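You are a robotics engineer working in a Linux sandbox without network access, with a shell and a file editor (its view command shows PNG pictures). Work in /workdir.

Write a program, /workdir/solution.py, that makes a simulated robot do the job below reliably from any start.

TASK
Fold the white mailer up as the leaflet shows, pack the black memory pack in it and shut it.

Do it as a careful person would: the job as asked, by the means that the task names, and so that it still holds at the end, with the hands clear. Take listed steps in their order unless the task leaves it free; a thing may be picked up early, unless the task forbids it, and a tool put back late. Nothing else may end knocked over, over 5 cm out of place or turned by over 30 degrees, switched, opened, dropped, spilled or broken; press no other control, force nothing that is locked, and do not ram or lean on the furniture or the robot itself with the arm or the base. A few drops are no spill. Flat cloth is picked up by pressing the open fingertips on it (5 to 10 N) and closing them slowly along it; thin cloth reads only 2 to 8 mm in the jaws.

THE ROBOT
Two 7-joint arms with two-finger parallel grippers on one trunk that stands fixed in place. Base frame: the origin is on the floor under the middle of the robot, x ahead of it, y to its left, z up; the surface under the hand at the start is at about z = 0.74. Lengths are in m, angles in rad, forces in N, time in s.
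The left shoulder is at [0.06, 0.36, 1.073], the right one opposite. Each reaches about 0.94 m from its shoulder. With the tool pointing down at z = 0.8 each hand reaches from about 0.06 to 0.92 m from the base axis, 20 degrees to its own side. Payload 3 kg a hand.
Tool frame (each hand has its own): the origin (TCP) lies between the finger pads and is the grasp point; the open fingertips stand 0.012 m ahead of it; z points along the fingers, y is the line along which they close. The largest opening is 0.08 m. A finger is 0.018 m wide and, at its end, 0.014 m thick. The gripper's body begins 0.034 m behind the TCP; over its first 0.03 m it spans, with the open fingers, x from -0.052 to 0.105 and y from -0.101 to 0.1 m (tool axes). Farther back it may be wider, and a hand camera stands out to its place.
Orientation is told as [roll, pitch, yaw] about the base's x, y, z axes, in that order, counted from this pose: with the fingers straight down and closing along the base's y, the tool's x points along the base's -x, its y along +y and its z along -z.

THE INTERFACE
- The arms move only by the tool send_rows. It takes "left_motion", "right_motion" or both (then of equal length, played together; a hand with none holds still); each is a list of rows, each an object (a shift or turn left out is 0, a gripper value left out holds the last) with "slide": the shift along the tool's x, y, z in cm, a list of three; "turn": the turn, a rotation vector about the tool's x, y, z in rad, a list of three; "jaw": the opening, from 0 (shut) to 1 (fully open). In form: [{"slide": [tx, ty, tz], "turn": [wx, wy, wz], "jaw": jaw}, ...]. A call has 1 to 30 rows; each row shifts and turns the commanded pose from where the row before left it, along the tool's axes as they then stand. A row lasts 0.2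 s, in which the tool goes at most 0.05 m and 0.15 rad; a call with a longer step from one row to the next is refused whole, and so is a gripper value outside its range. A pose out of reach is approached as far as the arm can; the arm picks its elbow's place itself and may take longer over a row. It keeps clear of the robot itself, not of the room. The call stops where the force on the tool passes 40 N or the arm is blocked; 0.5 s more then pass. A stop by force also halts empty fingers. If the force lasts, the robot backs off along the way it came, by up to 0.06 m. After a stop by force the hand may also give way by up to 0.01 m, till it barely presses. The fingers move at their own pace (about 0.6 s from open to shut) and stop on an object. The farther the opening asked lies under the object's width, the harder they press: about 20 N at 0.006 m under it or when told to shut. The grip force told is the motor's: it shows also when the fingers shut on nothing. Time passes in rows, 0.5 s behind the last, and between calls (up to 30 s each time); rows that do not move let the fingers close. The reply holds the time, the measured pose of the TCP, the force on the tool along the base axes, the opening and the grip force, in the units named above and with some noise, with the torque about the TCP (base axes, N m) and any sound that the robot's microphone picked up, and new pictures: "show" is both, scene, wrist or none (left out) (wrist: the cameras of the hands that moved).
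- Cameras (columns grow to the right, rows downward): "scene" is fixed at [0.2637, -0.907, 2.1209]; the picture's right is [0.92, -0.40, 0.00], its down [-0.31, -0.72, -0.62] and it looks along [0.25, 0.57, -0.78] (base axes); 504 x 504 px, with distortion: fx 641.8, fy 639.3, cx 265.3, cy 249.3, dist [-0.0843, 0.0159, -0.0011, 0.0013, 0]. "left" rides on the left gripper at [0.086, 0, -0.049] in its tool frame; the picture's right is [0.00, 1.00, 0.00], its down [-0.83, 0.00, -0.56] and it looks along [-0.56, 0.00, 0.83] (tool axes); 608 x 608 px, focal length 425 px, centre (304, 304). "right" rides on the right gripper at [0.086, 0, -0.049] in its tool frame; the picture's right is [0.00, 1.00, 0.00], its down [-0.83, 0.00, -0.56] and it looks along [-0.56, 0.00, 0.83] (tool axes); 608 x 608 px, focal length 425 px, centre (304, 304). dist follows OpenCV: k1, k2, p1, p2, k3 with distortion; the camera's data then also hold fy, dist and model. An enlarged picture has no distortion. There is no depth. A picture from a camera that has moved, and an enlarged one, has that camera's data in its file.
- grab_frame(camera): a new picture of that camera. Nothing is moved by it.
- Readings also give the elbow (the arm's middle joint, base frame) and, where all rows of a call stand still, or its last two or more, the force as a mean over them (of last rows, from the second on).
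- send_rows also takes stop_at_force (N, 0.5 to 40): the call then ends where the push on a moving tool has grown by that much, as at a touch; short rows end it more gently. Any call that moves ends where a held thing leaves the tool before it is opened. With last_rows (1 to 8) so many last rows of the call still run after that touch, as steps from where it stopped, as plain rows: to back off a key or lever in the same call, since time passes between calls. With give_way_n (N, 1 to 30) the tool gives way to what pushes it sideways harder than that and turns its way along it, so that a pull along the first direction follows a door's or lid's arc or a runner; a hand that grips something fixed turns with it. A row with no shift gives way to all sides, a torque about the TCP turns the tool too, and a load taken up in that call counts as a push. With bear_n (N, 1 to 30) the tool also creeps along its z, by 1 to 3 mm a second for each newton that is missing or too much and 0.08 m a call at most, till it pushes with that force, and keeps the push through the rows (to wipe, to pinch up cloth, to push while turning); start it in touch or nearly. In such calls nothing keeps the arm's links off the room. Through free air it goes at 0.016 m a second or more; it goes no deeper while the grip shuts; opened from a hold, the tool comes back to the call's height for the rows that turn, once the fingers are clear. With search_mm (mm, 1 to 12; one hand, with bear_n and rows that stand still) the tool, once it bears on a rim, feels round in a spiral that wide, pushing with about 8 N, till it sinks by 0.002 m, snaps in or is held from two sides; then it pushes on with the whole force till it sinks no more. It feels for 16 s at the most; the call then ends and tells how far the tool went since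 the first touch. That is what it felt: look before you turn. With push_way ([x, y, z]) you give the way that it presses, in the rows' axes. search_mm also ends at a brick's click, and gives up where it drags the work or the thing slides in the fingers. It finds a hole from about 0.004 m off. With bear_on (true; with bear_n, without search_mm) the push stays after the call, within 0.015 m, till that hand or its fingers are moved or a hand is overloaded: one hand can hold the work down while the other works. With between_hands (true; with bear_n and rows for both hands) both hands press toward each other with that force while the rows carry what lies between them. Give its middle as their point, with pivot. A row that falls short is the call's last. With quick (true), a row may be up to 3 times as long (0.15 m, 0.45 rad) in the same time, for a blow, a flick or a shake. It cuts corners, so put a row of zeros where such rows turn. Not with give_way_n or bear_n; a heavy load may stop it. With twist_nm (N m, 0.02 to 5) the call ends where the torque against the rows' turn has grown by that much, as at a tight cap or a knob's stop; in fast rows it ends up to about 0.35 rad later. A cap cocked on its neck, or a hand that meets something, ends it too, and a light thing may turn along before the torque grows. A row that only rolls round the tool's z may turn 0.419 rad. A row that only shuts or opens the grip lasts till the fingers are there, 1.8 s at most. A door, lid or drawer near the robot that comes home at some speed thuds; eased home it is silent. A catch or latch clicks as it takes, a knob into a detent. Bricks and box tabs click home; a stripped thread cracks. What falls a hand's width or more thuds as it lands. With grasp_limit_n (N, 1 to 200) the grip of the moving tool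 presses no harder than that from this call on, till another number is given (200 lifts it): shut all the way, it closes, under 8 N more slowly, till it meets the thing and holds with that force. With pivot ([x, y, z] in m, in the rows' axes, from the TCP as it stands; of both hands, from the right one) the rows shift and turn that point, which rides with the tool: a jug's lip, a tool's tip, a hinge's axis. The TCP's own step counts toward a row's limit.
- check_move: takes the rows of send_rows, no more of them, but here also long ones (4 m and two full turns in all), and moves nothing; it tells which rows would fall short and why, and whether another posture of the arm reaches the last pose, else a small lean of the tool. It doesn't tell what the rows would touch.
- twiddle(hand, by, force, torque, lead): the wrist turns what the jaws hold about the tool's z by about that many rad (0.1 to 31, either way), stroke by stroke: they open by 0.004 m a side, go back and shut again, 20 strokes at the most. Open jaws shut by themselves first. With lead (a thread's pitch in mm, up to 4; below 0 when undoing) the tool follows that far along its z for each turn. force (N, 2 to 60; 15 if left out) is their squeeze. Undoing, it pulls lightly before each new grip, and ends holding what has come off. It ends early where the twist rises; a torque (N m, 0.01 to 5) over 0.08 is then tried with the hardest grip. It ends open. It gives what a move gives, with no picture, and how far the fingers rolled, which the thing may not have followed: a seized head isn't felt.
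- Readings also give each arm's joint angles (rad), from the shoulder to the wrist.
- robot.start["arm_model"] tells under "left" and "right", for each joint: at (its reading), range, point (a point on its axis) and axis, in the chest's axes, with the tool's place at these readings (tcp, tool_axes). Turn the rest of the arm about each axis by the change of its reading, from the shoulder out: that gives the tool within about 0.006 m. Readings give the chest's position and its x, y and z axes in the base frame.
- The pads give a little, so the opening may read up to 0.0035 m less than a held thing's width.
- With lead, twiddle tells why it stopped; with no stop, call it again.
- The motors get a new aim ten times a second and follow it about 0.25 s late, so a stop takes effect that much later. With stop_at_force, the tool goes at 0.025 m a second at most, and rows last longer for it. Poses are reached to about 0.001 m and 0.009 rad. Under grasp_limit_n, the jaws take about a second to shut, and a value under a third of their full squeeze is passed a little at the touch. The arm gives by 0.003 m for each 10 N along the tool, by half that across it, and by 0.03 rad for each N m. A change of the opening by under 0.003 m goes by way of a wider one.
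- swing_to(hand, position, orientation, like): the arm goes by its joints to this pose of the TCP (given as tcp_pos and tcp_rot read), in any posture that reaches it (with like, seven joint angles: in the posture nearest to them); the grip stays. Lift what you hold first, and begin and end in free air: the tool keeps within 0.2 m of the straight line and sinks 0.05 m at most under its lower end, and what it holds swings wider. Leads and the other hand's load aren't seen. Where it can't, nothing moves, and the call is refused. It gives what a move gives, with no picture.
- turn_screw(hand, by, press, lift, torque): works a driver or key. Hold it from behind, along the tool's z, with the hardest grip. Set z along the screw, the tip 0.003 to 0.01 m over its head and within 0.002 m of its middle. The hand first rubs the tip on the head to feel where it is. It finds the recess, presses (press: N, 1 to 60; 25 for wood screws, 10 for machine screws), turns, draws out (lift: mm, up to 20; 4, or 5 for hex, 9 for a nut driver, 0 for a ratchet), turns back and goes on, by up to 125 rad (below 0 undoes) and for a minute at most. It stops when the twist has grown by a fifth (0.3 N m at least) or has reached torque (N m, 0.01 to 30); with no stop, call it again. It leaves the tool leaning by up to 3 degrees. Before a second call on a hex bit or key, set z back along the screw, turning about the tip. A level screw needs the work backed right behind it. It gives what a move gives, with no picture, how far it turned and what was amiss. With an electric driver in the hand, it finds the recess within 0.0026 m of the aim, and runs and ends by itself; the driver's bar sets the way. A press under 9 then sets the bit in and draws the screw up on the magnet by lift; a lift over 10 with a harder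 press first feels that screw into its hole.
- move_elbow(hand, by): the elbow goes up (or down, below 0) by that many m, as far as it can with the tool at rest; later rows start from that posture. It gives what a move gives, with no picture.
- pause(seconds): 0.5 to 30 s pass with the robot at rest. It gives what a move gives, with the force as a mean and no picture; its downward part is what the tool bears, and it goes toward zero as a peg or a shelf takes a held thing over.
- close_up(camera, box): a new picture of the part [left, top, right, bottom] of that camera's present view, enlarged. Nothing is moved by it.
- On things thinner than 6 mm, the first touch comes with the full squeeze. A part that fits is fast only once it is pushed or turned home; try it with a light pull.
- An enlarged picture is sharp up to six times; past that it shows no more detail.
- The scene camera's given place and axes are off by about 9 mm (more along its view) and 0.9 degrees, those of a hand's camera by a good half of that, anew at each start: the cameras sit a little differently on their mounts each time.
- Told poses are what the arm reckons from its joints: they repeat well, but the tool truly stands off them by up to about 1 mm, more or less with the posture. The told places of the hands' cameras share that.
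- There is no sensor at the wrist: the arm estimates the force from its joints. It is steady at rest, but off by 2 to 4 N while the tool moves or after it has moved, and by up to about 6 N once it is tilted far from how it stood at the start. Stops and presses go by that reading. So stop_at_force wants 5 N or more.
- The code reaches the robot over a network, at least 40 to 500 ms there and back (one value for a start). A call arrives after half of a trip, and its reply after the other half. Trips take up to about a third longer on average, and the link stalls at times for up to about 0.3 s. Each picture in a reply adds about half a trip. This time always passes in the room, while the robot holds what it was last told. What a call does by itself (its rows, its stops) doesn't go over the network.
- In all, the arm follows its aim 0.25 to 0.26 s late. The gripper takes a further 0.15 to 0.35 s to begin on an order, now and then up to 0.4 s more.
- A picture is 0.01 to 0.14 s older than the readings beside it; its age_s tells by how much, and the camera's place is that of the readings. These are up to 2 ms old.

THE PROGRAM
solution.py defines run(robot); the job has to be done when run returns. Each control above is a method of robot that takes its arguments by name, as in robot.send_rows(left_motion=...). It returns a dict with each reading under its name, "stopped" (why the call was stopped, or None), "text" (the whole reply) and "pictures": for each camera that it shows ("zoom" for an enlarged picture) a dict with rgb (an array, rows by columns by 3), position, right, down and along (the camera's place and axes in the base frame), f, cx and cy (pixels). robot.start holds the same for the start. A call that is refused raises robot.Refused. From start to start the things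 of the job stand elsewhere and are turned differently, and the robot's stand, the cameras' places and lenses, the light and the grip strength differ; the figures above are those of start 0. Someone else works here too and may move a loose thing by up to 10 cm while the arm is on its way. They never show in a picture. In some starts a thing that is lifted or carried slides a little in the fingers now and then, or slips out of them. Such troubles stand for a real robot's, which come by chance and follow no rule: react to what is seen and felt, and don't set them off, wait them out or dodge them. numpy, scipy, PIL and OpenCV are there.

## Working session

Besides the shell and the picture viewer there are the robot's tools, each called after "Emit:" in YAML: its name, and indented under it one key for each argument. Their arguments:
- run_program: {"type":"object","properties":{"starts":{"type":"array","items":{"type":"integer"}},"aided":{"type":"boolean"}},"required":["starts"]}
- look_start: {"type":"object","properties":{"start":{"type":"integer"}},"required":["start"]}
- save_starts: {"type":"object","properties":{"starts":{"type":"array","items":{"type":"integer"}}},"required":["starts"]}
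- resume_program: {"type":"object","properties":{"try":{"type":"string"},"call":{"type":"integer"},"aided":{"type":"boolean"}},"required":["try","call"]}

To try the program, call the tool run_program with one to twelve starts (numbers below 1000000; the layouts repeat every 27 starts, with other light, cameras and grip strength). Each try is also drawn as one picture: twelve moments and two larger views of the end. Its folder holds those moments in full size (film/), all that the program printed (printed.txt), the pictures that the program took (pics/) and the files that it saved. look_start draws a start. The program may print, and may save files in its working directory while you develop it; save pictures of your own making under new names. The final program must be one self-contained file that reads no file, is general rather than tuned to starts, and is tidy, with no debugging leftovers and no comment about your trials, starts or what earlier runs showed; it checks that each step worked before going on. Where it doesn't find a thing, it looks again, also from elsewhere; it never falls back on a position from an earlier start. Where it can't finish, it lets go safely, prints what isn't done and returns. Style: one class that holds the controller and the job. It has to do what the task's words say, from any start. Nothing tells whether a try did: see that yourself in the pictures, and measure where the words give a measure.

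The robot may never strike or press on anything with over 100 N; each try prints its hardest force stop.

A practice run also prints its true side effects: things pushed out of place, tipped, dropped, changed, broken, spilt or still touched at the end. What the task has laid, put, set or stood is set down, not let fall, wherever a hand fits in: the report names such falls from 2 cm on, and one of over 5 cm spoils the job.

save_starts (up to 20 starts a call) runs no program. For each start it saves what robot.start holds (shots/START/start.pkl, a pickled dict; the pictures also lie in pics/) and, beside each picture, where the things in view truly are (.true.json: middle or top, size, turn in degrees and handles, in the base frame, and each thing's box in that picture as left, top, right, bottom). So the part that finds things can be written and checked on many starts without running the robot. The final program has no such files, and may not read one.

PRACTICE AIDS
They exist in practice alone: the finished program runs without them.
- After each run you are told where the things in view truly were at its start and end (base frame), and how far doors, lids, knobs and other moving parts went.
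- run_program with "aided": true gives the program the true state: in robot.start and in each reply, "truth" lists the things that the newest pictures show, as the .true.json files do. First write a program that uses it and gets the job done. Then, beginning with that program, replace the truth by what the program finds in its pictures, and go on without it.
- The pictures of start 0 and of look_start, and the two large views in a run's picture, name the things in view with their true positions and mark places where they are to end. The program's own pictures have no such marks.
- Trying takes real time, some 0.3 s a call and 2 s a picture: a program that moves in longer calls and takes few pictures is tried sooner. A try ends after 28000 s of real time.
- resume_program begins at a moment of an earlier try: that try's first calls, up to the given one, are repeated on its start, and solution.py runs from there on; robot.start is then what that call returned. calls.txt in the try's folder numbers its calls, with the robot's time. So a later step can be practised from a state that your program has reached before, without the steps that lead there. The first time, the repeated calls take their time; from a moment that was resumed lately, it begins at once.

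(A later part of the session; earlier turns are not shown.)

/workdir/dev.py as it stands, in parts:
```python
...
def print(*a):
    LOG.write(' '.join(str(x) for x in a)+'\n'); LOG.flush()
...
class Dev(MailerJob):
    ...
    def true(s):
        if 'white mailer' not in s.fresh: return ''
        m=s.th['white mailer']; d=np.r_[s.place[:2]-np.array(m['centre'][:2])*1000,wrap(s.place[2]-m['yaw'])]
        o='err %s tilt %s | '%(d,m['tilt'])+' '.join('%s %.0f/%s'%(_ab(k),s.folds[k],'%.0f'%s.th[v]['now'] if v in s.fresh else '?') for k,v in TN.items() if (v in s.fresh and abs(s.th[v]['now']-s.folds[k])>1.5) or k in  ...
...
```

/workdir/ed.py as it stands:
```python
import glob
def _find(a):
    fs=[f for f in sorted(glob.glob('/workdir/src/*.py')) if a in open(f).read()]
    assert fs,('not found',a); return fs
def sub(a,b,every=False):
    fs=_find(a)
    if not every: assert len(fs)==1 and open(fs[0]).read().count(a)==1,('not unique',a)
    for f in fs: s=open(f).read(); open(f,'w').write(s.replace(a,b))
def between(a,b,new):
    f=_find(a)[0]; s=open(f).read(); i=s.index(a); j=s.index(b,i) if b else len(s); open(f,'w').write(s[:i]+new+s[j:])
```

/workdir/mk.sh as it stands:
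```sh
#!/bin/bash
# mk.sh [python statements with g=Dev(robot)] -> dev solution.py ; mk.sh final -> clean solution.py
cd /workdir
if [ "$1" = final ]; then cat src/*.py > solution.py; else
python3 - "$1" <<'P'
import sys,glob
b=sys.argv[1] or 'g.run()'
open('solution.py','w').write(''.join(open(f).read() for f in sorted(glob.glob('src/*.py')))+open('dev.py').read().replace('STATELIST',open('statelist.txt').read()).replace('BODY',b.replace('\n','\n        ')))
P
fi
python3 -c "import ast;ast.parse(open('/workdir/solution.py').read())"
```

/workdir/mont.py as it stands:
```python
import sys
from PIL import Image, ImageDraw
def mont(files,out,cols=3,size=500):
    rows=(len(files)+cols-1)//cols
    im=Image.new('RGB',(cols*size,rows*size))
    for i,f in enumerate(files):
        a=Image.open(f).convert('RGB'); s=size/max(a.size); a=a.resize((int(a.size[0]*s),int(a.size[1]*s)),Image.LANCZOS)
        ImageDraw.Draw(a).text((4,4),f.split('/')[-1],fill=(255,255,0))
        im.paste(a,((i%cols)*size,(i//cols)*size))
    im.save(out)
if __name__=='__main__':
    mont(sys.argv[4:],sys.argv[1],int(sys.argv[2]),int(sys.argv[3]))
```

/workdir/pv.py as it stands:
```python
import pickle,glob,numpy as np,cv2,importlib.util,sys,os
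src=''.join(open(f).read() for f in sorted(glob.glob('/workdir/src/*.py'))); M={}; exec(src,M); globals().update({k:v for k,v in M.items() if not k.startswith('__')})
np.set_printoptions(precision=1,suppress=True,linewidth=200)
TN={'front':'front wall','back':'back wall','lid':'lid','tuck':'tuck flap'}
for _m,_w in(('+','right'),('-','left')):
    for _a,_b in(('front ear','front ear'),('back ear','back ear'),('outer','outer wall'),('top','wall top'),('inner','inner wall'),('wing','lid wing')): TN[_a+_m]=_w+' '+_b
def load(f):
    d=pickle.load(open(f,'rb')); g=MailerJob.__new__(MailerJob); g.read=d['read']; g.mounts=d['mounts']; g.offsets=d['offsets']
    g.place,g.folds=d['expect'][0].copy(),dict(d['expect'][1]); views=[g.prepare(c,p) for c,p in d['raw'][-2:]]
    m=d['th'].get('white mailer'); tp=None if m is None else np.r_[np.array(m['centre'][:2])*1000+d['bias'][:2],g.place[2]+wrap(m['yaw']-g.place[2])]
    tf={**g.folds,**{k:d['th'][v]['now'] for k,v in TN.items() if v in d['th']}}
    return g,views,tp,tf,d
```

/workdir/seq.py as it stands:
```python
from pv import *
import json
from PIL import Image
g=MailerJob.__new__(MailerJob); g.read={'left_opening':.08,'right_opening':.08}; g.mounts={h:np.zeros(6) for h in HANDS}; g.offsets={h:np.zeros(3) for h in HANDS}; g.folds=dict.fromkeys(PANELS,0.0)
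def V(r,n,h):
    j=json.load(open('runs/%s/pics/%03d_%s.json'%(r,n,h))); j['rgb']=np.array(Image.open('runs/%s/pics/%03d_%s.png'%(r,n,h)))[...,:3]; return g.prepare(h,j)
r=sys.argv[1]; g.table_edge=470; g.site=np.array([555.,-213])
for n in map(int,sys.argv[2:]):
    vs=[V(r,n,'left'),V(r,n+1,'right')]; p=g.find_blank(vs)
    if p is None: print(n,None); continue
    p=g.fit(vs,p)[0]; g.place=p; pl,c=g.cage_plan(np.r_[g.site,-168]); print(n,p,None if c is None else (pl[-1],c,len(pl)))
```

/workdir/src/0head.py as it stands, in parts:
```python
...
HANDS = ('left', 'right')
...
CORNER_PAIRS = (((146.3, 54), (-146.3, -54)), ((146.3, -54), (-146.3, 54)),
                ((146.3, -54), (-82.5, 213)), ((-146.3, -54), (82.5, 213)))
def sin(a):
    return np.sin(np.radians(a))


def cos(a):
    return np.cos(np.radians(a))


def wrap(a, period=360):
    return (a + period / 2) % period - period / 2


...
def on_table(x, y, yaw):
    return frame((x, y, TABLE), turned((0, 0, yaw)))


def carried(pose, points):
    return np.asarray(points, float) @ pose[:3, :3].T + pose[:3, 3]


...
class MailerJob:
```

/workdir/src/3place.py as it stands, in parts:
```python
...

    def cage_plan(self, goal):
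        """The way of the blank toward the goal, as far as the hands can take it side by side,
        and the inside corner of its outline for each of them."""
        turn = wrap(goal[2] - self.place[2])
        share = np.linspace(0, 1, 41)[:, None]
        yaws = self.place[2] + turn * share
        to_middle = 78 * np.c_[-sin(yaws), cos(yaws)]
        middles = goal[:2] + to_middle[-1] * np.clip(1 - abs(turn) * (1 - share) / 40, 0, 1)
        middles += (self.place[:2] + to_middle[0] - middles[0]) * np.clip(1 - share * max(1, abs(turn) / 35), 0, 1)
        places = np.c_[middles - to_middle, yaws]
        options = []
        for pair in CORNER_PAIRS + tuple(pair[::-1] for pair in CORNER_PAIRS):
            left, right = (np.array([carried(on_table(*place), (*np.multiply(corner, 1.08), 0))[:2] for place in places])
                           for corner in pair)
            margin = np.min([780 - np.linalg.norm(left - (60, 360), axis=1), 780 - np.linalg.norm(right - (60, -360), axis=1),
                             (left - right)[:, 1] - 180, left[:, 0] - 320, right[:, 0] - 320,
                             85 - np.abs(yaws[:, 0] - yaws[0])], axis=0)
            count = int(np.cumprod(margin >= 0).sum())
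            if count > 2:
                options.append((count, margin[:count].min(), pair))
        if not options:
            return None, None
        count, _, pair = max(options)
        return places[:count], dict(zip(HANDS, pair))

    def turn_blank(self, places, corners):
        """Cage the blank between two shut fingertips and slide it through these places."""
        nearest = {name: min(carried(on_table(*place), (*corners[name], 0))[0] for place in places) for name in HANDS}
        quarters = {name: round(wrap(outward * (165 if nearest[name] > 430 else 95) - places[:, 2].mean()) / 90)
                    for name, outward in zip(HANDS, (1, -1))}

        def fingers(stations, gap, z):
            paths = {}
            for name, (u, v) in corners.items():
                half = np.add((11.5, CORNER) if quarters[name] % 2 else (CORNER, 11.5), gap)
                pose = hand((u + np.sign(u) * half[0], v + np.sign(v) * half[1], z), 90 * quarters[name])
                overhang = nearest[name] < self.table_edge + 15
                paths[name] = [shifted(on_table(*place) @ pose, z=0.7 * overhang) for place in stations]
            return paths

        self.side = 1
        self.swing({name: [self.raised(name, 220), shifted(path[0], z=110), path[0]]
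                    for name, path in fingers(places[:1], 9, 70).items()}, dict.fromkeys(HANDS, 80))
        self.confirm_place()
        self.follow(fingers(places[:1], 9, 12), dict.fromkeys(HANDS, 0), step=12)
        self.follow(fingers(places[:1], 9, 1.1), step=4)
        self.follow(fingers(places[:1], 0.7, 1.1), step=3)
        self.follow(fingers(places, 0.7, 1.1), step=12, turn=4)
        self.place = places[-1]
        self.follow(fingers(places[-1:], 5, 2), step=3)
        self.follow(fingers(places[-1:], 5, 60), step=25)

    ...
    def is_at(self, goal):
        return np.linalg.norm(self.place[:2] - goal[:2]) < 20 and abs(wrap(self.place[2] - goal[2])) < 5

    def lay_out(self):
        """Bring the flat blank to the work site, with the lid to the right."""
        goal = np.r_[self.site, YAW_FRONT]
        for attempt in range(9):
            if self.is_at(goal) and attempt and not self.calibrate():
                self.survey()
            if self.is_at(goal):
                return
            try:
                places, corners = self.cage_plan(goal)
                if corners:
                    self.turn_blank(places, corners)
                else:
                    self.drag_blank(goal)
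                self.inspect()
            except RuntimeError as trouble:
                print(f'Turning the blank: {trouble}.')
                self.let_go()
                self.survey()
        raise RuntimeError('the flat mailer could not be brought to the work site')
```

```bash
cd /workdir && cat > plan_t.py <<'E'
from pv import *
import json
g=MailerJob.__new__(MailerJob); rng=np.random.default_rng(0)
known={1:(425,-163),9:(475,-113),13:(475,-213),22:(375,-163),6:(425,-63),14:(475,-213),18:(375,-63),21:(325,-113),24:(375,-213)}
for n in range(27):
    th={t['name']:t for f in glob.glob(f'shots/{n}/pics/*.true.json') for t in json.load(open(f))['things']}
    m=th['white mailer']; s=th.get('steel stick'); e,y=(s['centre'][0]*1000-238,s['centre'][1]*1000-499) if s else known[n]
    out=[]
    for x in sorted({max(550,e+85),max(510,e+85),max(475,e+85)}):
        res=[]
        for lag in (1,3,4.5):
            g.place=np.r_[np.array(m['centre'][:2])*1000,m['yaw']]; goal=np.array([x,y-3,-168.]); k=0; d=0; far=0
            while not g.is_at(goal) and k<20:
                pl,c=g.cage_plan(goal); k+=1
                if c is None:
                    w=goal[:2]-g.place[:2]; g.place=g.place+np.r_[0.6*w*min(1,90/max(np.linalg.norm(w),1)),0]; d+=1
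                else:
                    t=pl[-1,2]-pl[0,2]; g.place=pl[-1]-np.r_[rng.normal(0,1.5,2),np.sign(t)*min(abs(t),lag)]
            res.append('%d%s'%(k,'d'*min(d,3)))
        out.append('%d:%s'%(x,'/'.join(res)))
    print(n,round(y),round(m['yaw']),' '.join(out),end=' | ' if n%3<2 else '\n')
E
echo before; python3 plan_t.py; python3 - <<'E'
from ed import *
between("    def cage_plan(self, goal):","    def turn_blank(",'''    def way_to(self, goal):
        """Places from here to the goal, such that the blank does most of its turn about its own middle."""
        turn = wrap(goal[2] - self.place[2])
        share = np.linspace(0, 1, 41)[:, None]
        yaws = self.place[2] + turn * share
        to_middle = 78 * np.c_[-sin(yaws), cos(yaws)]
        middles = goal[:2] + to_middle[-1] * np.clip(1 - abs(turn) * (1 - share) / 40, 0, 1)
        middles += (self.place[:2] + to_middle[0] - middles[0]) * np.clip(1 - share * max(1, abs(turn) / 35), 0, 1)
        return np.c_[middles - to_middle, yaws]

    def cage_plan(self, goal):
        """The way of the blank toward the goal, as far as the hands can take it side by side, and the inside
        corner of its outline for each of them. A turn goes by the left if they get farther so."""
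        options = []
        for aside in (0, 45) if abs(wrap(goal[2] - self.place[2])) > 6 else (0,):
            places = self.way_to(goal + (0, aside, 0))
            for pair in CORNER_PAIRS + tuple(pair[::-1] for pair in CORNER_PAIRS):
                left, right = (np.array([carried(on_table(*place), (*np.multiply(corner, 1.08), 0))[:2] for place in places])
                               for corner in pair)
                margin = np.min([780 - np.linalg.norm(left - (60, 360), axis=1), left[:, 0] - 320,
                                 780 - np.linalg.norm(right - (60, -360), axis=1), right[:, 0] - 320,
                                 (left - right)[:, 1] - 175, 85 - np.abs(places[:, 2] - places[0, 2])], axis=0)
                count = int(np.cumprod(margin >= 0).sum())
                if count > 2:
                    options.append(((count - aside / 15, margin[:count].min()), places[:count], dict(zip(HANDS, pair))))
        return max(options, key=lambda option: option[0], default=(None, None, None))[1:]

''')
sub("for attempt in range(9):","for attempt in range(12):")
E
echo after; python3 plan_t.py
```

```text
before
0 -63 93 560:2/2/2 | 1 -163 -112 510:1/1/1 550:1/1/1 | 2 -63 -70 475:2/2/2 510:2/2/2 550:2/2/2
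3 -213 151 475:2/2/2 510:1/1/1 550:1/1/1 | 4 -63 -86 475:1/1/1 510:1/1/1 550:1/1/1 | 5 -213 -170 475:1/1/1 510:1/1/1 550:2/1/1
6 -63 -119 510:1/1/1 550:1/1/1 | 7 -63 -103 475:1/1/1 510:1/1/1 550:1/1/1 | 8 -13 -176 475:1/1/1 510:1/1/1 550:1/1/1
9 -113 -47 560:2/2/2 | 10 -13 162 475:1/1/1 510:1/1/1 550:1/1/1 | 11 -213 160 475:2/2/2 510:1/1/1 550:1/1/1
12 -63 -100 475:1/1/1 510:1/1/1 550:1/1/1 | 13 -213 -163 560:1/1/1 | 14 -213 46 560:3/3/3
15 -213 -123 560:2/2/20ddd | 16 -163 -69 475:2/2/2 510:2/2/2 550:2/2/2 | 17 -163 175 475:1/1/2 510:1/1/1 550:1/1/1
18 -63 -143 475:1/1/1 510:1/1/1 550:1/1/1 | 19 -213 162 475:2/2/2 510:1/1/1 550:1/1/1 | 20 -163 -28 475:2/2/2 510:2/2/2 550:2/2/2
21 -113 -91 475:1/1/1 510:1/1/1 550:1/1/1 | 22 -163 -150 475:2d/2d/2d 510:2d/2d/2d 550:2d/2d/2d | 23 -63 -118 475:1/1/1 510:1/1/1 550:1/1/1
24 -213 -122 475:1/1/1 510:1/1/1 550:1/2/2 | 25 -163 -111 475:1/1/1 510:1/1/1 550:1/1/1 | 26 -213 -178 510:1/1/1 550:1/1/1
after
0 -63 93 560:2/2/2 | 1 -163 -112 510:1/1/1 550:1/1/1 | 2 -63 -70 475:2/2/2 510:2/2/2 550:2/2/2
3 -213 151 475:2/2/2 510:1/1/1 550:1/1/1 | 4 -63 -86 475:1/1/1 510:1/1/1 550:1/1/1 | 5 -213 -170 475:1/1/1 510:1/1/1 550:2/1/1
6 -63 -119 510:1/1/1 550:1/1/1 | 7 -63 -103 475:1/1/1 510:1/1/1 550:1/1/1 | 8 -13 -176 475:1/1/1 510:1/1/1 550:1/1/1
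9 -113 -47 560:2/2/2 | 10 -13 162 475:1/1/1 510:1/1/1 550:1/1/1 | 11 -213 160 475:2/2/2 510:1/1/1 550:1/1/1
12 -63 -100 475:1/1/1 510:1/1/1 550:1/1/1 | 13 -213 -163 560:1/1/1 | 14 -213 46 560:3/3/3
15 -213 -123 560:2/2/2 | 16 -163 -69 475:2/2/2 510:2/2/2 550:2/2/2 | 17 -163 175 475:1/1/2 510:1/1/1 550:1/1/1
18 -63 -143 475:1/1/1 510:1/1/1 550:1/1/1 | 19 -213 162 475:2/2/2 510:1/1/1 550:1/1/1 | 20 -163 -28 475:2/2/2 510:2/2/2 550:2/2/2
21 -113 -91 475:1/1/1 510:1/1/1 550:1/1/1 | 22 -163 -150 475:2d/2d/2d 510:2d/2d/2d 550:2d/2d/2d | 23 -63 -118 475:1/1/1 510:1/1/1 550:1/1/1
24 -213 -122 475:1/1/1 510:1/1/1 550:2/2/2 | 25 -163 -111 475:1/1/1 510:1/1/1 550:1/1/1 | 26 -213 -178 510:1/1/1 550:1/1/1
```

```bash
cd /workdir && ./mk.sh final && cp solution.py final_v2.py && grep -c "def way_to" solution.py
```

```text
1
```

Emit:
run_program:
  starts: [312,292,288,289]

```text
start 312: the program ran to its end; ended at 422 s after 229 calls; force stops 0; side effects: none; picture: runs/053_start312/film.png
truly, at the start (base frame, m): white mailer middle [0.614, -0.21, 0.741], turned -123.0 degrees; black memory pack middle [0.605, 0.102, 0.753], turned -60.0 degrees; white mailer inside top [0.617, -0.212, 0.743], turned -123.0 degrees; white mailer right wall top middle [0.533, -0.336, 0.741], turned to 0.0 degrees (shut 90.0, open 0.0); white mailer right inner wall middle [0.517, -0.361, 0.741], turned to 0.0 degrees (shut 90.0, open 0.0); white mailer right outer wall middle [0.549, -0.311, 0.741], turned to -0.0 degrees (shut 90.0, open 0.0); white mailer right back ear middle [0.621, -0.35, 0.741], turned to 0.0 degrees (shut 90.0, open 0.0); white mailer right front ear middle [0.483, -0.263, 0.741], turned to -0.0 degrees (shut 90.0, open 0.0); white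 mailer left front ear middle [0.606, -0.069, 0.741], turned to -0.0 degrees (shut 90.0, open 0.0); white mailer right lid wing middle [0.699, -0.384, 0.741], turned to 0.0 degrees (shut 90.0, open 0.0); white mailer back wall middle [0.684, -0.254, 0.741], turned to -0.0 degrees (shut 90.0, open 0.0); white mailer front wall middle [0.544, -0.165, 0.741], turned to 0.0 degrees (shut 90.0, open 0.0); microswitch middle [0.595, 0.228, 0.745], turned -97.0 degrees; microswitch middle [0.646, 0.228, 0.745], turned -93.0 degrees; white mailer lid middle [0.752, -0.298, 0.741], turned to -0.0 degrees (shut 90.0, open 0.0); white mailer left wall top middle [0.694, -0.083, 0.741], turned to 0.0 degrees (shut 90.0, open 0.0)
truly, at the end (base frame, m): white mailer middle [0.551, -0.182, 0.742], turned -168.0 degrees; black memory pack middle [0.628, 0.118, 0.753], turned 0.0 degrees; white mailer inside top [0.552, -0.186, 0.743], turned -168.0 degrees; white mailer right lid wing middle [0.487, -0.365, 0.742], turned to 0.2 degrees (shut 90.0, open 0.0); white mailer front wall middle [0.534, -0.101, 0.742], turned to 0.2 degrees (shut 90.0, open 0.0); white mailer right back ear middle [0.456, -0.286, 0.742], turned to 0.1 degrees (shut 90.0, open 0.0); white mailer right front ear middle [0.422, -0.126, 0.742], turned to -0.0 degrees (shut 90.0, open 0.0); white mailer lid middle [0.586, -0.343, 0.742], turned to 0.0 degrees (shut 90.0, open 0.0); white mailer back wall middle [0.569, -0.263, 0.742], turned to -0.1 degrees (shut 90.0, open 0.0); white mailer right outer wall middle [0.434, -0.207, 0.741], turned to -1.8 degrees (shut 90.0, open 0.0); white mailer right wall top middle [0.405, -0.213, 0.74], turned to -0.0 degrees (shut 90.0, open 0.0); white mailer tuck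 flap middle [0.602, -0.419, 0.742], turned to 0.1 degrees (shut 90.0, open 0.0); white mailer left front ear middle [0.646, -0.078, 0.742], turned to 0.0 degrees (shut 90.0, open 0.0); white mailer right inner wall middle [0.376, -0.219, 0.739], turned to -0.0 degrees (shut 90.0, open 0.0); white mailer left outer wall middle [0.669, -0.157, 0.742], turned to 0.0 degrees (shut 90.0, open 0.0); white mailer left lid wing middle [0.685, -0.323, 0.742], turned to 0.1 degrees (shut 90.0, open 0.0)
truly, parts that move: white mailer right wall top turns from 90 (shut) to 0 (open) degrees: 0 at the start, 0 to 0 on the way, -0 at the end; white mailer right inner wall turns from 90 (shut) to 0 (open) degrees: 0 at the start, 0 to 0 on the way, -0 at the end; white mailer right outer wall turns from 90 (shut) to 0 (open) degrees: -0 at the start, -2.1 to -0 on the way, -1.8 at the end; white mailer right back ear turns from 90 (shut) to 0 (open) degrees: 0 at the start, 0 to 0.1 on the way, 0.1 at the end; white mailer right front ear turns from 90 (shut) to 0 (open) degrees: -0 at the start, -0 to -0 on the way, -0 at the end; white mailer left front ear turns from 90 (shut) to 0 (open) degrees: -0 at the start, -0 to -0 on the way, 0 at the end; white mailer right lid wing turns from 90 (shut) to 0 (open) degrees: 0 at the start, 0 to 0.2 on the way, 0.2 at the end; white mailer back wall turns from 90 (shut) to 0 (open) degrees: -0 at the start, -0.1 to -0 on the way, -0.1 at the end
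The job is not done: the flat mailer could not be brought to the work site.

start 292: the program ran to its end; ended at 976 s after 528 calls; force stops 0; side effects: polishing cloth was pushed out of place; picture: runs/053_start292/film.png
truly, at the start (base frame, m): white mailer middle [0.597, -0.253, 0.742], turned -150.0 degrees; black memory pack middle [0.535, 0.048, 0.753], turned -29.0 degrees; white mailer inside top [0.599, -0.256, 0.743], turned -150.0 degrees; white mailer right back ear middle [0.539, -0.381, 0.742], turned to -0.0 degrees (shut 90.0, open 0.0); white mailer right lid wing middle [0.592, -0.447, 0.742], turned to -0.0 degrees (shut 90.0, open 0.0); white mailer right outer wall middle [0.493, -0.313, 0.742], turned to -0.0 degrees (shut 90.0, open 0.0); white mailer right wall top middle [0.467, -0.328, 0.742], turned to -0.0 degrees (shut 90.0, open 0.0); white mailer right inner wall middle [0.442, -0.343, 0.742], turned to -0.0 degrees (shut 90.0, open 0.0); white mailer back wall middle [0.639, -0.325, 0.742], turned to 0.1 degrees (shut 90.0, open 0.0); white mailer lid middle [0.679, -0.396, 0.742], turned to 0.2 degrees (shut 90.0, open 0.0); white mailer tuck flap middle [0.718, -0.463, 0.743], turned to 0.0 degrees (shut 90.0, open 0.0); microswitch middle [0.495, 0.278, 0.745], turned -97.0 degrees; white mailer right front ear middle [0.457, -0.24, 0.742], turned to -0.0 degrees (shut 90.0, open 0.0); grey cloth tray middle [0.44, -0.592, 0.753], turned -90.0 degrees; microswitch middle [0.546, 0.278, 0.745], turned -93.0 degrees; yellow polishing cloth middle [0.692, -0.596, 0.761], its own corners [[0.6, -0.555, 0.747], [0.617, -0.627, 0.753], [0.757, -0.594, 0.741], [0.681, -0.484, 0.741]], 23% lying open
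truly, at the end (base frame, m): white mailer middle [0.552, -0.154, 0.741], turned 180.0 degrees; white mailer right wall top middle [0.462, -0.154, 0.794], turned to 92.1 degrees (shut 90.0, open 0.0); white mailer lid middle [0.552, -0.154, 0.792], turned to 91.0 degrees (shut 90.0, open 0.0); white mailer right front ear middle [0.462, -0.122, 0.767], turned to 89.5 degrees (shut 90.0, open 0.0); white mailer front wall middle [0.552, -0.097, 0.768], turned to 89.0 degrees (shut 90.0, open 0.0); white mailer tuck flap middle [0.552, -0.1, 0.767], turned to 88.6 degrees (shut 90.0, open 0.0); white mailer back wall middle [0.552, -0.21, 0.768], turned to 91.4 degrees (shut 90.0, open 0.0); white mailer right lid wing middle [0.472, -0.154, 0.773], turned to 94.0 degrees (shut 90.0, open 0.0); white mailer right back ear middle [0.462, -0.185, 0.766], turned to 89.5 degrees (shut 90.0, open 0.0); white mailer right inner wall middle [0.466, -0.154, 0.768], turned to 87.1 degrees (shut 90.0, open 0.0); white mailer right outer wall middle [0.459, -0.154, 0.768], turned to 89.5 degrees (shut 90.0, open 0.0); white mailer left wall top middle [0.643, -0.154, 0.795], turned to 84.2 degrees (shut 90.0, open 0.0); white mailer left lid wing middle [0.633, -0.154, 0.773], turned to 93.3 degrees (shut 90.0, open 0.0); white mailer left inner wall middle [0.639, -0.154, 0.769], turned to 95.0 degrees (shut 90.0, open 0.0); white mailer left outer wall middle [0.646, -0.154, 0.768], turned to 89.5 degrees (shut 90.0, open 0.0); yellow polishing cloth middle [0.667, -0.543, 0.757], its own corners [[0.567, -0.554, 0.741], [0.641, -0.637, 0.762], [0.72, -0.504, 0.741], [0.585, -0.429, 0.741]], 28% lying open
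truly, parts that move: white mailer right back ear turns from 90 (shut) to 0 (open) degrees: -0 at the start, -28 to 142.8 on the way, 89.5 at the end; white mailer right lid wing turns from 90 (shut) to 0 (open) degrees: -0 at the start, -0.3 to 158.4 on the way, 94 at the end; white mailer right outer wall turns from 90 (shut) to 0 (open) degrees: -0 at the start, -0.1 to 90.5 on the way, 89.5 at the end; white mailer right wall top turns from 90 (shut) to 0 (open) degrees: -0 at the start, -0 to 93.5 on the way, 92.1 at the end; white mailer right inner wall turns from 90 (shut) to 0 (open) degrees: -0 at the start, -0 to 108.1 on the way, 87.1 at the end; white mailer back wall turns from 90 (shut) to 0 (open) degrees: 0.1 at the start, 0 to 148.2 on the way, 91.4 at the end; white mailer lid turns from 90 (shut) to 0 (open) degrees: 0.2 at the start, -4.7 to 91 on the way, 91 at the end; white mailer tuck flap turns from 90 (shut) to 0 (open) degrees: 0 at the start, 0 to 135.1 on the way, 88.6 at the end
The mailer is folded, packed and shut.

start 288: the program ran to its end; ended at 982 s after 508 calls; force stops 0; side effects: none; picture: runs/053_start288/film.png
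truly, at the start (base frame, m): white mailer middle [0.57, -0.038, 0.741], turned -143.0 degrees; black memory pack middle [0.637, 0.205, 0.753], turned 93.0 degrees; white mailer inside top [0.573, -0.042, 0.743], turned -143.0 degrees; white mailer right lid wing middle [0.589, -0.232, 0.741], turned to 0.0 degrees (shut 90.0, open 0.0); white mailer tuck flap middle [0.716, -0.232, 0.741], turned to -0.0 degrees (shut 90.0, open 0.0); white mailer lid middle [0.669, -0.17, 0.741], turned to -0.0 degrees (shut 90.0, open 0.0); white mailer right back ear middle [0.528, -0.173, 0.741], turned to 0.0 degrees (shut 90.0, open 0.0); yellow polishing cloth middle [0.691, -0.496, 0.761], its own corners [[0.599, -0.456, 0.747], [0.617, -0.527, 0.753], [0.756, -0.494, 0.741], [0.681, -0.385, 0.741]], 23% lying open; white mailer back wall middle [0.62, -0.105, 0.741], turned to -0.0 degrees (shut 90.0, open 0.0); white mailer left lid wing middle [0.751, -0.11, 0.741], turned to 0.0 degrees (shut 90.0, open 0.0); white mailer right outer wall middle [0.474, -0.111, 0.741], turned to -0.0 degrees (shut 90.0, open 0.0); white mailer right wall top middle [0.451, -0.129, 0.741], turned to 0.0 degrees (shut 90.0, open 0.0); white mailer right inner wall middle [0.427, -0.146, 0.741], turned to 0.0 degrees (shut 90.0, open 0.0); white mailer left front ear middle [0.613, 0.096, 0.741], turned to -0.0 degrees (shut 90.0, open 0.0); grey cloth tray middle [0.44, -0.492, 0.753], turned -90.0 degrees; white dust washer middle [0.613, 0.362, 0.746], turned 90.0 degrees
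truly, at the end (base frame, m): white mailer middle [0.55, -0.051, 0.741], turned 180.0 degrees; white mailer right wall top middle [0.46, -0.05, 0.794], turned to 91.2 degrees (shut 90.0, open 0.0); white mailer lid middle [0.55, -0.051, 0.792], turned to 91.0 degrees (shut 90.0, open 0.0); white mailer right front ear middle [0.46, -0.018, 0.767], turned to 89.5 degrees (shut 90.0, open 0.0); white mailer front wall middle [0.551, 0.006, 0.768], turned to 89.0 degrees (shut 90.0, open 0.0); white mailer tuck flap middle [0.551, 0.003, 0.767], turned to 88.5 degrees (shut 90.0, open 0.0); white mailer right lid wing middle [0.469, -0.05, 0.773], turned to 93.2 degrees (shut 90.0, open 0.0); white mailer back wall middle [0.55, -0.107, 0.768], turned to 91.4 degrees (shut 90.0, open 0.0); white mailer right back ear middle [0.46, -0.082, 0.766], turned to 89.5 degrees (shut 90.0, open 0.0); white mailer right inner wall middle [0.464, -0.05, 0.768], turned to 88.1 degrees (shut 90.0, open 0.0); white mailer right outer wall middle [0.457, -0.05, 0.768], turned to 89.5 degrees (shut 90.0, open 0.0); white mailer left wall top middle [0.641, -0.051, 0.795], turned to 84.5 degrees (shut 90.0, open 0.0); white mailer left inner wall middle [0.637, -0.051, 0.769], turned to 94.7 degrees (shut 90.0, open 0.0); white mailer left outer wall middle [0.644, -0.051, 0.768], turned to 89.5 degrees (shut 90.0, open 0.0); grey cloth tray middle [0.44, -0.492, 0.753], turned -90.0 degrees; microswitch middle [0.495, 0.377, 0.745], turned -97.0 degrees
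truly, parts that move: white mailer right lid wing turns from 90 (shut) to 0 (open) degrees: 0 at the start, 0 to 157.2 on the way, 93.2 at the end; white mailer tuck flap turns from 90 (shut) to 0 (open) degrees: -0 at the start, -0 to 108.5 on the way, 88.5 at the end; white mailer lid turns from 90 (shut) to 0 (open) degrees: -0 at the start, -3.5 to 91 on the way, 91 at the end; white mailer right back ear turns from 90 (shut) to 0 (open) degrees: 0 at the start, -29.8 to 145.9 on the way, 89.5 at the end; white mailer back wall turns from 90 (shut) to 0 (open) degrees: -0 at the start, -0 to 148.7 on the way, 91.4 at the end; white mailer left lid wing turns from 90 (shut) to 0 (open) degrees: 0 at the start, 0 to 157.9 on the way, 93.6 at the end; white mailer right outer wall turns from 90 (shut) to 0 (open) degrees: -0 at the start, -0 to 90.5 on the way, 89.5 at the end; white mailer right wall top turns from 90 (shut) to 0 (open) degrees: 0 at the start, 0 to 95 on the way, 91.2 at the end
The mailer is folded, packed and shut.

start 289: the program ran to its end; ended at 878 s after 486 calls; force stops 0; side effects: none; picture: runs/053_start289/film.png
truly, at the start (base frame, m): white mailer middle [0.523, -0.202, 0.741], turned 162.0 degrees; black memory pack middle [0.618, 0.053, 0.753], turned -127.0 degrees; white mailer inside top [0.522, -0.206, 0.743], turned 162.0 degrees; white mailer left lid wing middle [0.567, -0.391, 0.741], turned to 0.0 degrees (shut 90.0, open 0.0); white mailer lid middle [0.471, -0.358, 0.741], turned to -0.0 degrees (shut 90.0, open 0.0); white mailer tuck flap middle [0.447, -0.432, 0.741], turned to -0.0 degrees (shut 90.0, open 0.0); white mailer left back ear middle [0.606, -0.316, 0.741], turned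 to 0.0 degrees (shut 90.0, open 0.0); white mailer back wall middle [0.497, -0.281, 0.741], turned to -0.0 degrees (shut 90.0, open 0.0); microswitch middle [0.546, 0.228, 0.745], turned -93.0 degrees; microswitch middle [0.495, 0.228, 0.745], turned -97.0 degrees; white dust washer middle [0.613, 0.212, 0.746], turned 90.0 degrees; steel stick middle [0.613, 0.286, 0.784], turned -90.0 degrees; white mailer right lid wing middle [0.375, -0.327, 0.741], turned to 0.0 degrees (shut 90.0, open 0.0); microswitch middle [0.546, 0.296, 0.745], turned -81.0 degrees; white mailer left outer wall middle [0.637, -0.24, 0.741], turned to -0.0 degrees (shut 90.0, open 0.0); microswitch middle [0.494, 0.296, 0.745], turned -86.0 degrees
truly, at the end (base frame, m): white mailer middle [0.551, -0.207, 0.741], turned -180.0 degrees; white mailer right wall top middle [0.461, -0.208, 0.794], turned to 91.4 degrees (shut 90.0, open 0.0); white mailer lid middle [0.551, -0.208, 0.792], turned to 91.0 degrees (shut 90.0, open 0.0); white mailer right front ear middle [0.461, -0.175, 0.767], turned to 89.5 degrees (shut 90.0, open 0.0); white mailer front wall middle [0.551, -0.15, 0.768], turned to 88.9 degrees (shut 90.0, open 0.0); white mailer tuck flap middle [0.551, -0.154, 0.767], turned to 88.6 degrees (shut 90.0, open 0.0); white mailer back wall middle [0.551, -0.263, 0.768], turned to 91.4 degrees (shut 90.0, open 0.0); white mailer right back ear middle [0.461, -0.239, 0.766], turned to 89.5 degrees (shut 90.0, open 0.0); white mailer right lid wing middle [0.47, -0.207, 0.773], turned to 93.0 degrees (shut 90.0, open 0.0); white mailer right inner wall middle [0.465, -0.208, 0.768], turned to 87.9 degrees (shut 90.0, open 0.0); white mailer right outer wall middle [0.457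, -0.208, 0.768], turned to 89.5 degrees (shut 90.0, open 0.0); white mailer left wall top middle [0.641, -0.207, 0.795], turned to 85.5 degrees (shut 90.0, open 0.0); white mailer left lid wing middle [0.633, -0.207, 0.773], turned to 91.2 degrees (shut 90.0, open 0.0); white mailer left inner wall middle [0.637, -0.207, 0.769], turned to 93.7 degrees (shut 90.0, open 0.0); white mailer left outer wall middle [0.644, -0.207, 0.768], turned to 89.5 degrees (shut 90.0, open 0.0); grey cloth tray middle [0.44, -0.642, 0.753], turned -90.0 degrees
truly, parts that move: white mailer left lid wing turns from 90 (shut) to 0 (open) degrees: 0 at the start, 0 to 158 on the way, 91.2 at the end; white mailer lid turns from 90 (shut) to 0 (open) degrees: -0 at the start, -4.4 to 91 on the way, 91 at the end; white mailer tuck flap turns from 90 (shut) to 0 (open) degrees: -0 at the start, -0 to 126.4 on the way, 88.6 at the end; white mailer left back ear turns from 90 (shut) to 0 (open) degrees: 0 at the start, -28.8 to 142.4 on the way, 89.5 at the end; white mailer back wall turns from 90 (shut) to 0 (open) degrees: -0 at the start, -0 to 148.5 on the way, 91.4 at the end; white mailer right lid wing turns from 90 (shut) to 0 (open) degrees: 0 at the start, 0 to 157.1 on the way, 93 at the end; white mailer left outer wall turns from 90 (shut) to 0 (open) degrees: -0 at the start, -3.1 to 90.6 on the way, 89.5 at the end; white mailer front wall turns from 90 (shut) to 0 (open) degrees: 0 at the start, 0 to 143.4 on the way, 88.9 at the end
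The mailer is folded, packed and shut.
```

View /workdir/runs/053_start292/film.png

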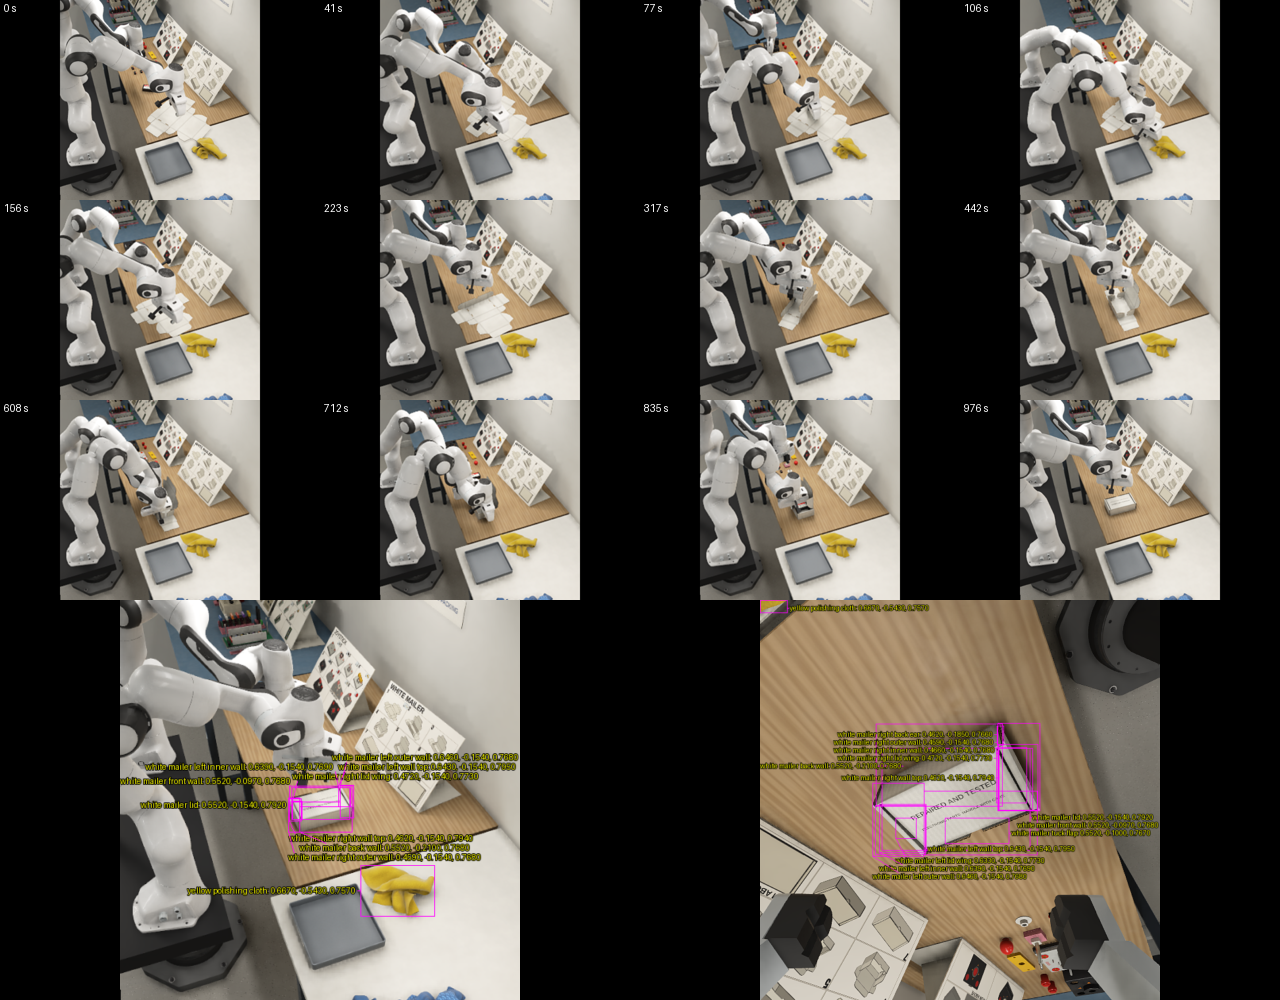

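```bash
cd /workdir; for s in 312 292; do ls runs/053_start$s/pics | grep png | sed 's/.png//; s/_left/L/; s/_right/R/' | head -75 | tr '\n' ' '; echo; done; python3 seq.py 053_start312 $(ls runs/053_start312/pics | grep _left.png | cut -c1-3 | while read n; do m=$(printf %03d $((10#$n+1))); [ -f runs/053_start312/pics/${m}_right.png ] && echo $((10#$n)); done) | cut -c1-150
```

```text
000L 000R 000_scene 004L 005R 009L 010R 015R 019R 023R 028L 032L 036L 041L 045L 060L 064L 065R 080L 081R 085L 086R 098L 099R 102L 103R 116L 117R 120L 121R 134L 135R 138L 139R 151L 152R 156L 157R 168L 169R 173L 174R 185L 186R 190L 191R 202L 203R 206L 207R 219L 220R 223L 224R 235L 236R 239L 240R 252L 253R 256L 257R 268L 269R 
000L 000R 000_scene 004L 005R 009L 010R 015R 019R 022R 027L 031L 035L 040L 044L 059L 074L 075R 079L 080R 093L 094R 099R 102R 106R 111L 114L 118L 123L 124R 155L 156R 159L 160R 170L 171R 176L 177R 201L 202R 205L 206R 216L 217R 221L 222R 243L 244R 247L 248R 269L 271R 274L 275R 296L 297R 301L 302R 346L 347R 350L 351R 384L 385R 388L 389R 411L 412R 415L 416R 448L 449R 453L 456L 470L 
4 [ 613.9 -208.  -122.5] (array([ 555., -168., -168.]), {'left': (-146.3, -54), 'right': (82.5, 213)}, 41)
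9 [ 612.6 -207.2 -122.6] (array([ 555., -168., -168.]), {'left': (-146.3, -54), 'right': (82.5, 213)}, 41)
64 None
80 [ 557.8 -168.1 -167.3] (array([ 555., -213., -168.]), {'left': (146.3, -54), 'right': (-82.5, 213)}, 41)
85 None
98 [ 557.3 -178.5 -167.9] (array([ 555., -213., -168.]), {'left': (146.3, -54), 'right': (-82.5, 213)}, 41)
102 None
116 [ 555.3 -188.6 -167.5] (array([ 555., -213., -168.]), {'left': (146.3, -54), 'right': (-82.5, 213)}, 41)
120 None
134 [ 552.8 -187.2 -167.9] (array([ 555., -213., -168.]), {'left': (146.3, -54), 'right': (-82.5, 213)}, 41)
138 None
151 [ 553.5 -186.4 -167.7] (array([ 555., -213., -168.]), {'left': (146.3, -54), 'right': (-82.5, 213)}, 41)
156 None
168 [ 550.5 -184.7 -168.2] (array([ 555., -213., -168.]), {'left': (146.3, -54), 'right': (-82.5, 213)}, 41)
173 None
185 [ 549.9 -184.5 -168.2] (array([ 555., -213., -168.]), {'left': (146.3, -54), 'right': (-82.5, 213)}, 41)
190 None
202 [ 549.3 -181.8 -167.9] (array([ 555., -213., -168.]), {'left': (146.3, -54), 'right': (-82.5, 213)}, 41)
206 None
219 [ 549.5 -182.1 -167.8] (array([ 555., -213., -168.]), {'left': (146.3, -54), 'right': (-82.5, 213)}, 41)
223 None
235 [ 550.5 -183.8 -167.9] (array([ 555., -213., -168.]), {'left': (146.3, -54), 'right': (-82.5, 213)}, 41)
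239 None
252 [ 550.6 -183.8 -167.9] (array([ 555., -213., -168.]), {'left': (146.3, -54), 'right': (-82.5, 213)}, 41)
256 None
268 [ 549.1 -184.1 -168.2] (array([ 555., -213., -168.]), {'left': (146.3, -54), 'right': (-82.5, 213)}, 41)
```

```bash
cd /workdir && P=runs/053_start292/pics; python3 mont.py v/a.png 3 520 $P/005_right.png $P/074_left.png $P/075_right.png $P/080_right.png $P/093_left.png $P/094_right.png; sed -i 's/g.table_edge=470; g.site=np.array(\[555.,-213\])/g.table_edge=float(os.environ.get("E",470)); g.site=np.array(eval(os.environ.get("S","555.,-213")))/' seq.py; E=374 S=550.,-161 python3 seq.py 053_start292 4 74 93; python3 - <<'E'
import json,glob,numpy as np
for n in range(27):
    th={t['name']:t for f in glob.glob(f'/workdir/shots/{n}/pics/*.true.json') for t in json.load(open(f))['things']}
    m=th['white mailer']; s=th.get('steel stick') or th.get('white dust washer'); c=th.get('yellow polishing cloth'); t=th.get('grey cloth tray')
    if c: cc=np.array(c['centre'][:2])
    elif t: cc=np.array(t['centre'][:2])+[.252,-.004]
    elif s: cc=np.array(s['centre'][:2])+[.079,-.932 if 'stick' in s['name'] else -.858]
    else: print(n,'?'); continue
    a=np.radians(m['yaw']); R=np.array([[np.cos(a),-np.sin(a)],[np.sin(a),np.cos(a)]]); corner=cc+[-.011,.112]
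    print(n,'cloth corner in mailer frame',(((corner-m['centre'][:2])@R)*1000).round(),end=' | ' if n%2==0 else '\n')
E
```

```text
4 [ 596.4 -258.1 -150.2] None
74 [ 579.8 -211.  -148.9] (array([ 550., -161., -168.]), {'left': (-146.3, -54), 'right': (82.5, 213)}, 41)
93 [ 557.3 -162.8 -168.8] (array([ 550., -161., -168.]), {'left': (146.3, -54), 'right': (-82.5, 213)}, 41)
0 cloth corner in mailer frame [-394. -116.] | 1 cloth corner in mailer frame [208. 208.]
2 cloth corner in mailer frame [324.  37.] | 3 cloth corner in mailer frame [-235.  276.]
4 cloth corner in mailer frame [358.  97.] | 5 cloth corner in mailer frame [-83. 447.]
6 cloth corner in mailer frame [141. 210.] | 7 cloth corner in mailer frame [270. 198.]
8 cloth corner in mailer frame [-78. 307.] | 9 cloth corner in mailer frame [226. -77.]
10 cloth corner in mailer frame [-162.  322.] | 11 cloth corner in mailer frame [-273.  291.]
12 cloth corner in mailer frame [229. 202.] | 13 cloth corner in mailer frame [-51. 326.]
14 ?
15 cloth corner in mailer frame [181. 317.]
16 cloth corner in mailer frame [293.  44.] | 17 cloth corner in mailer frame [-116.  298.]
18 ?
19 cloth corner in mailer frame [-253.  267.]
20 cloth corner in mailer frame [ 202. -289.] | 21 ?
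22 cloth corner in mailer frame [ 43. 242.] | 23 cloth corner in mailer frame [213. 276.]
24 cloth corner in mailer frame [224. 355.] | 25 cloth corner in mailer frame [303. 310.]
26 cloth corner in mailer frame [-122.  419.] | 
```

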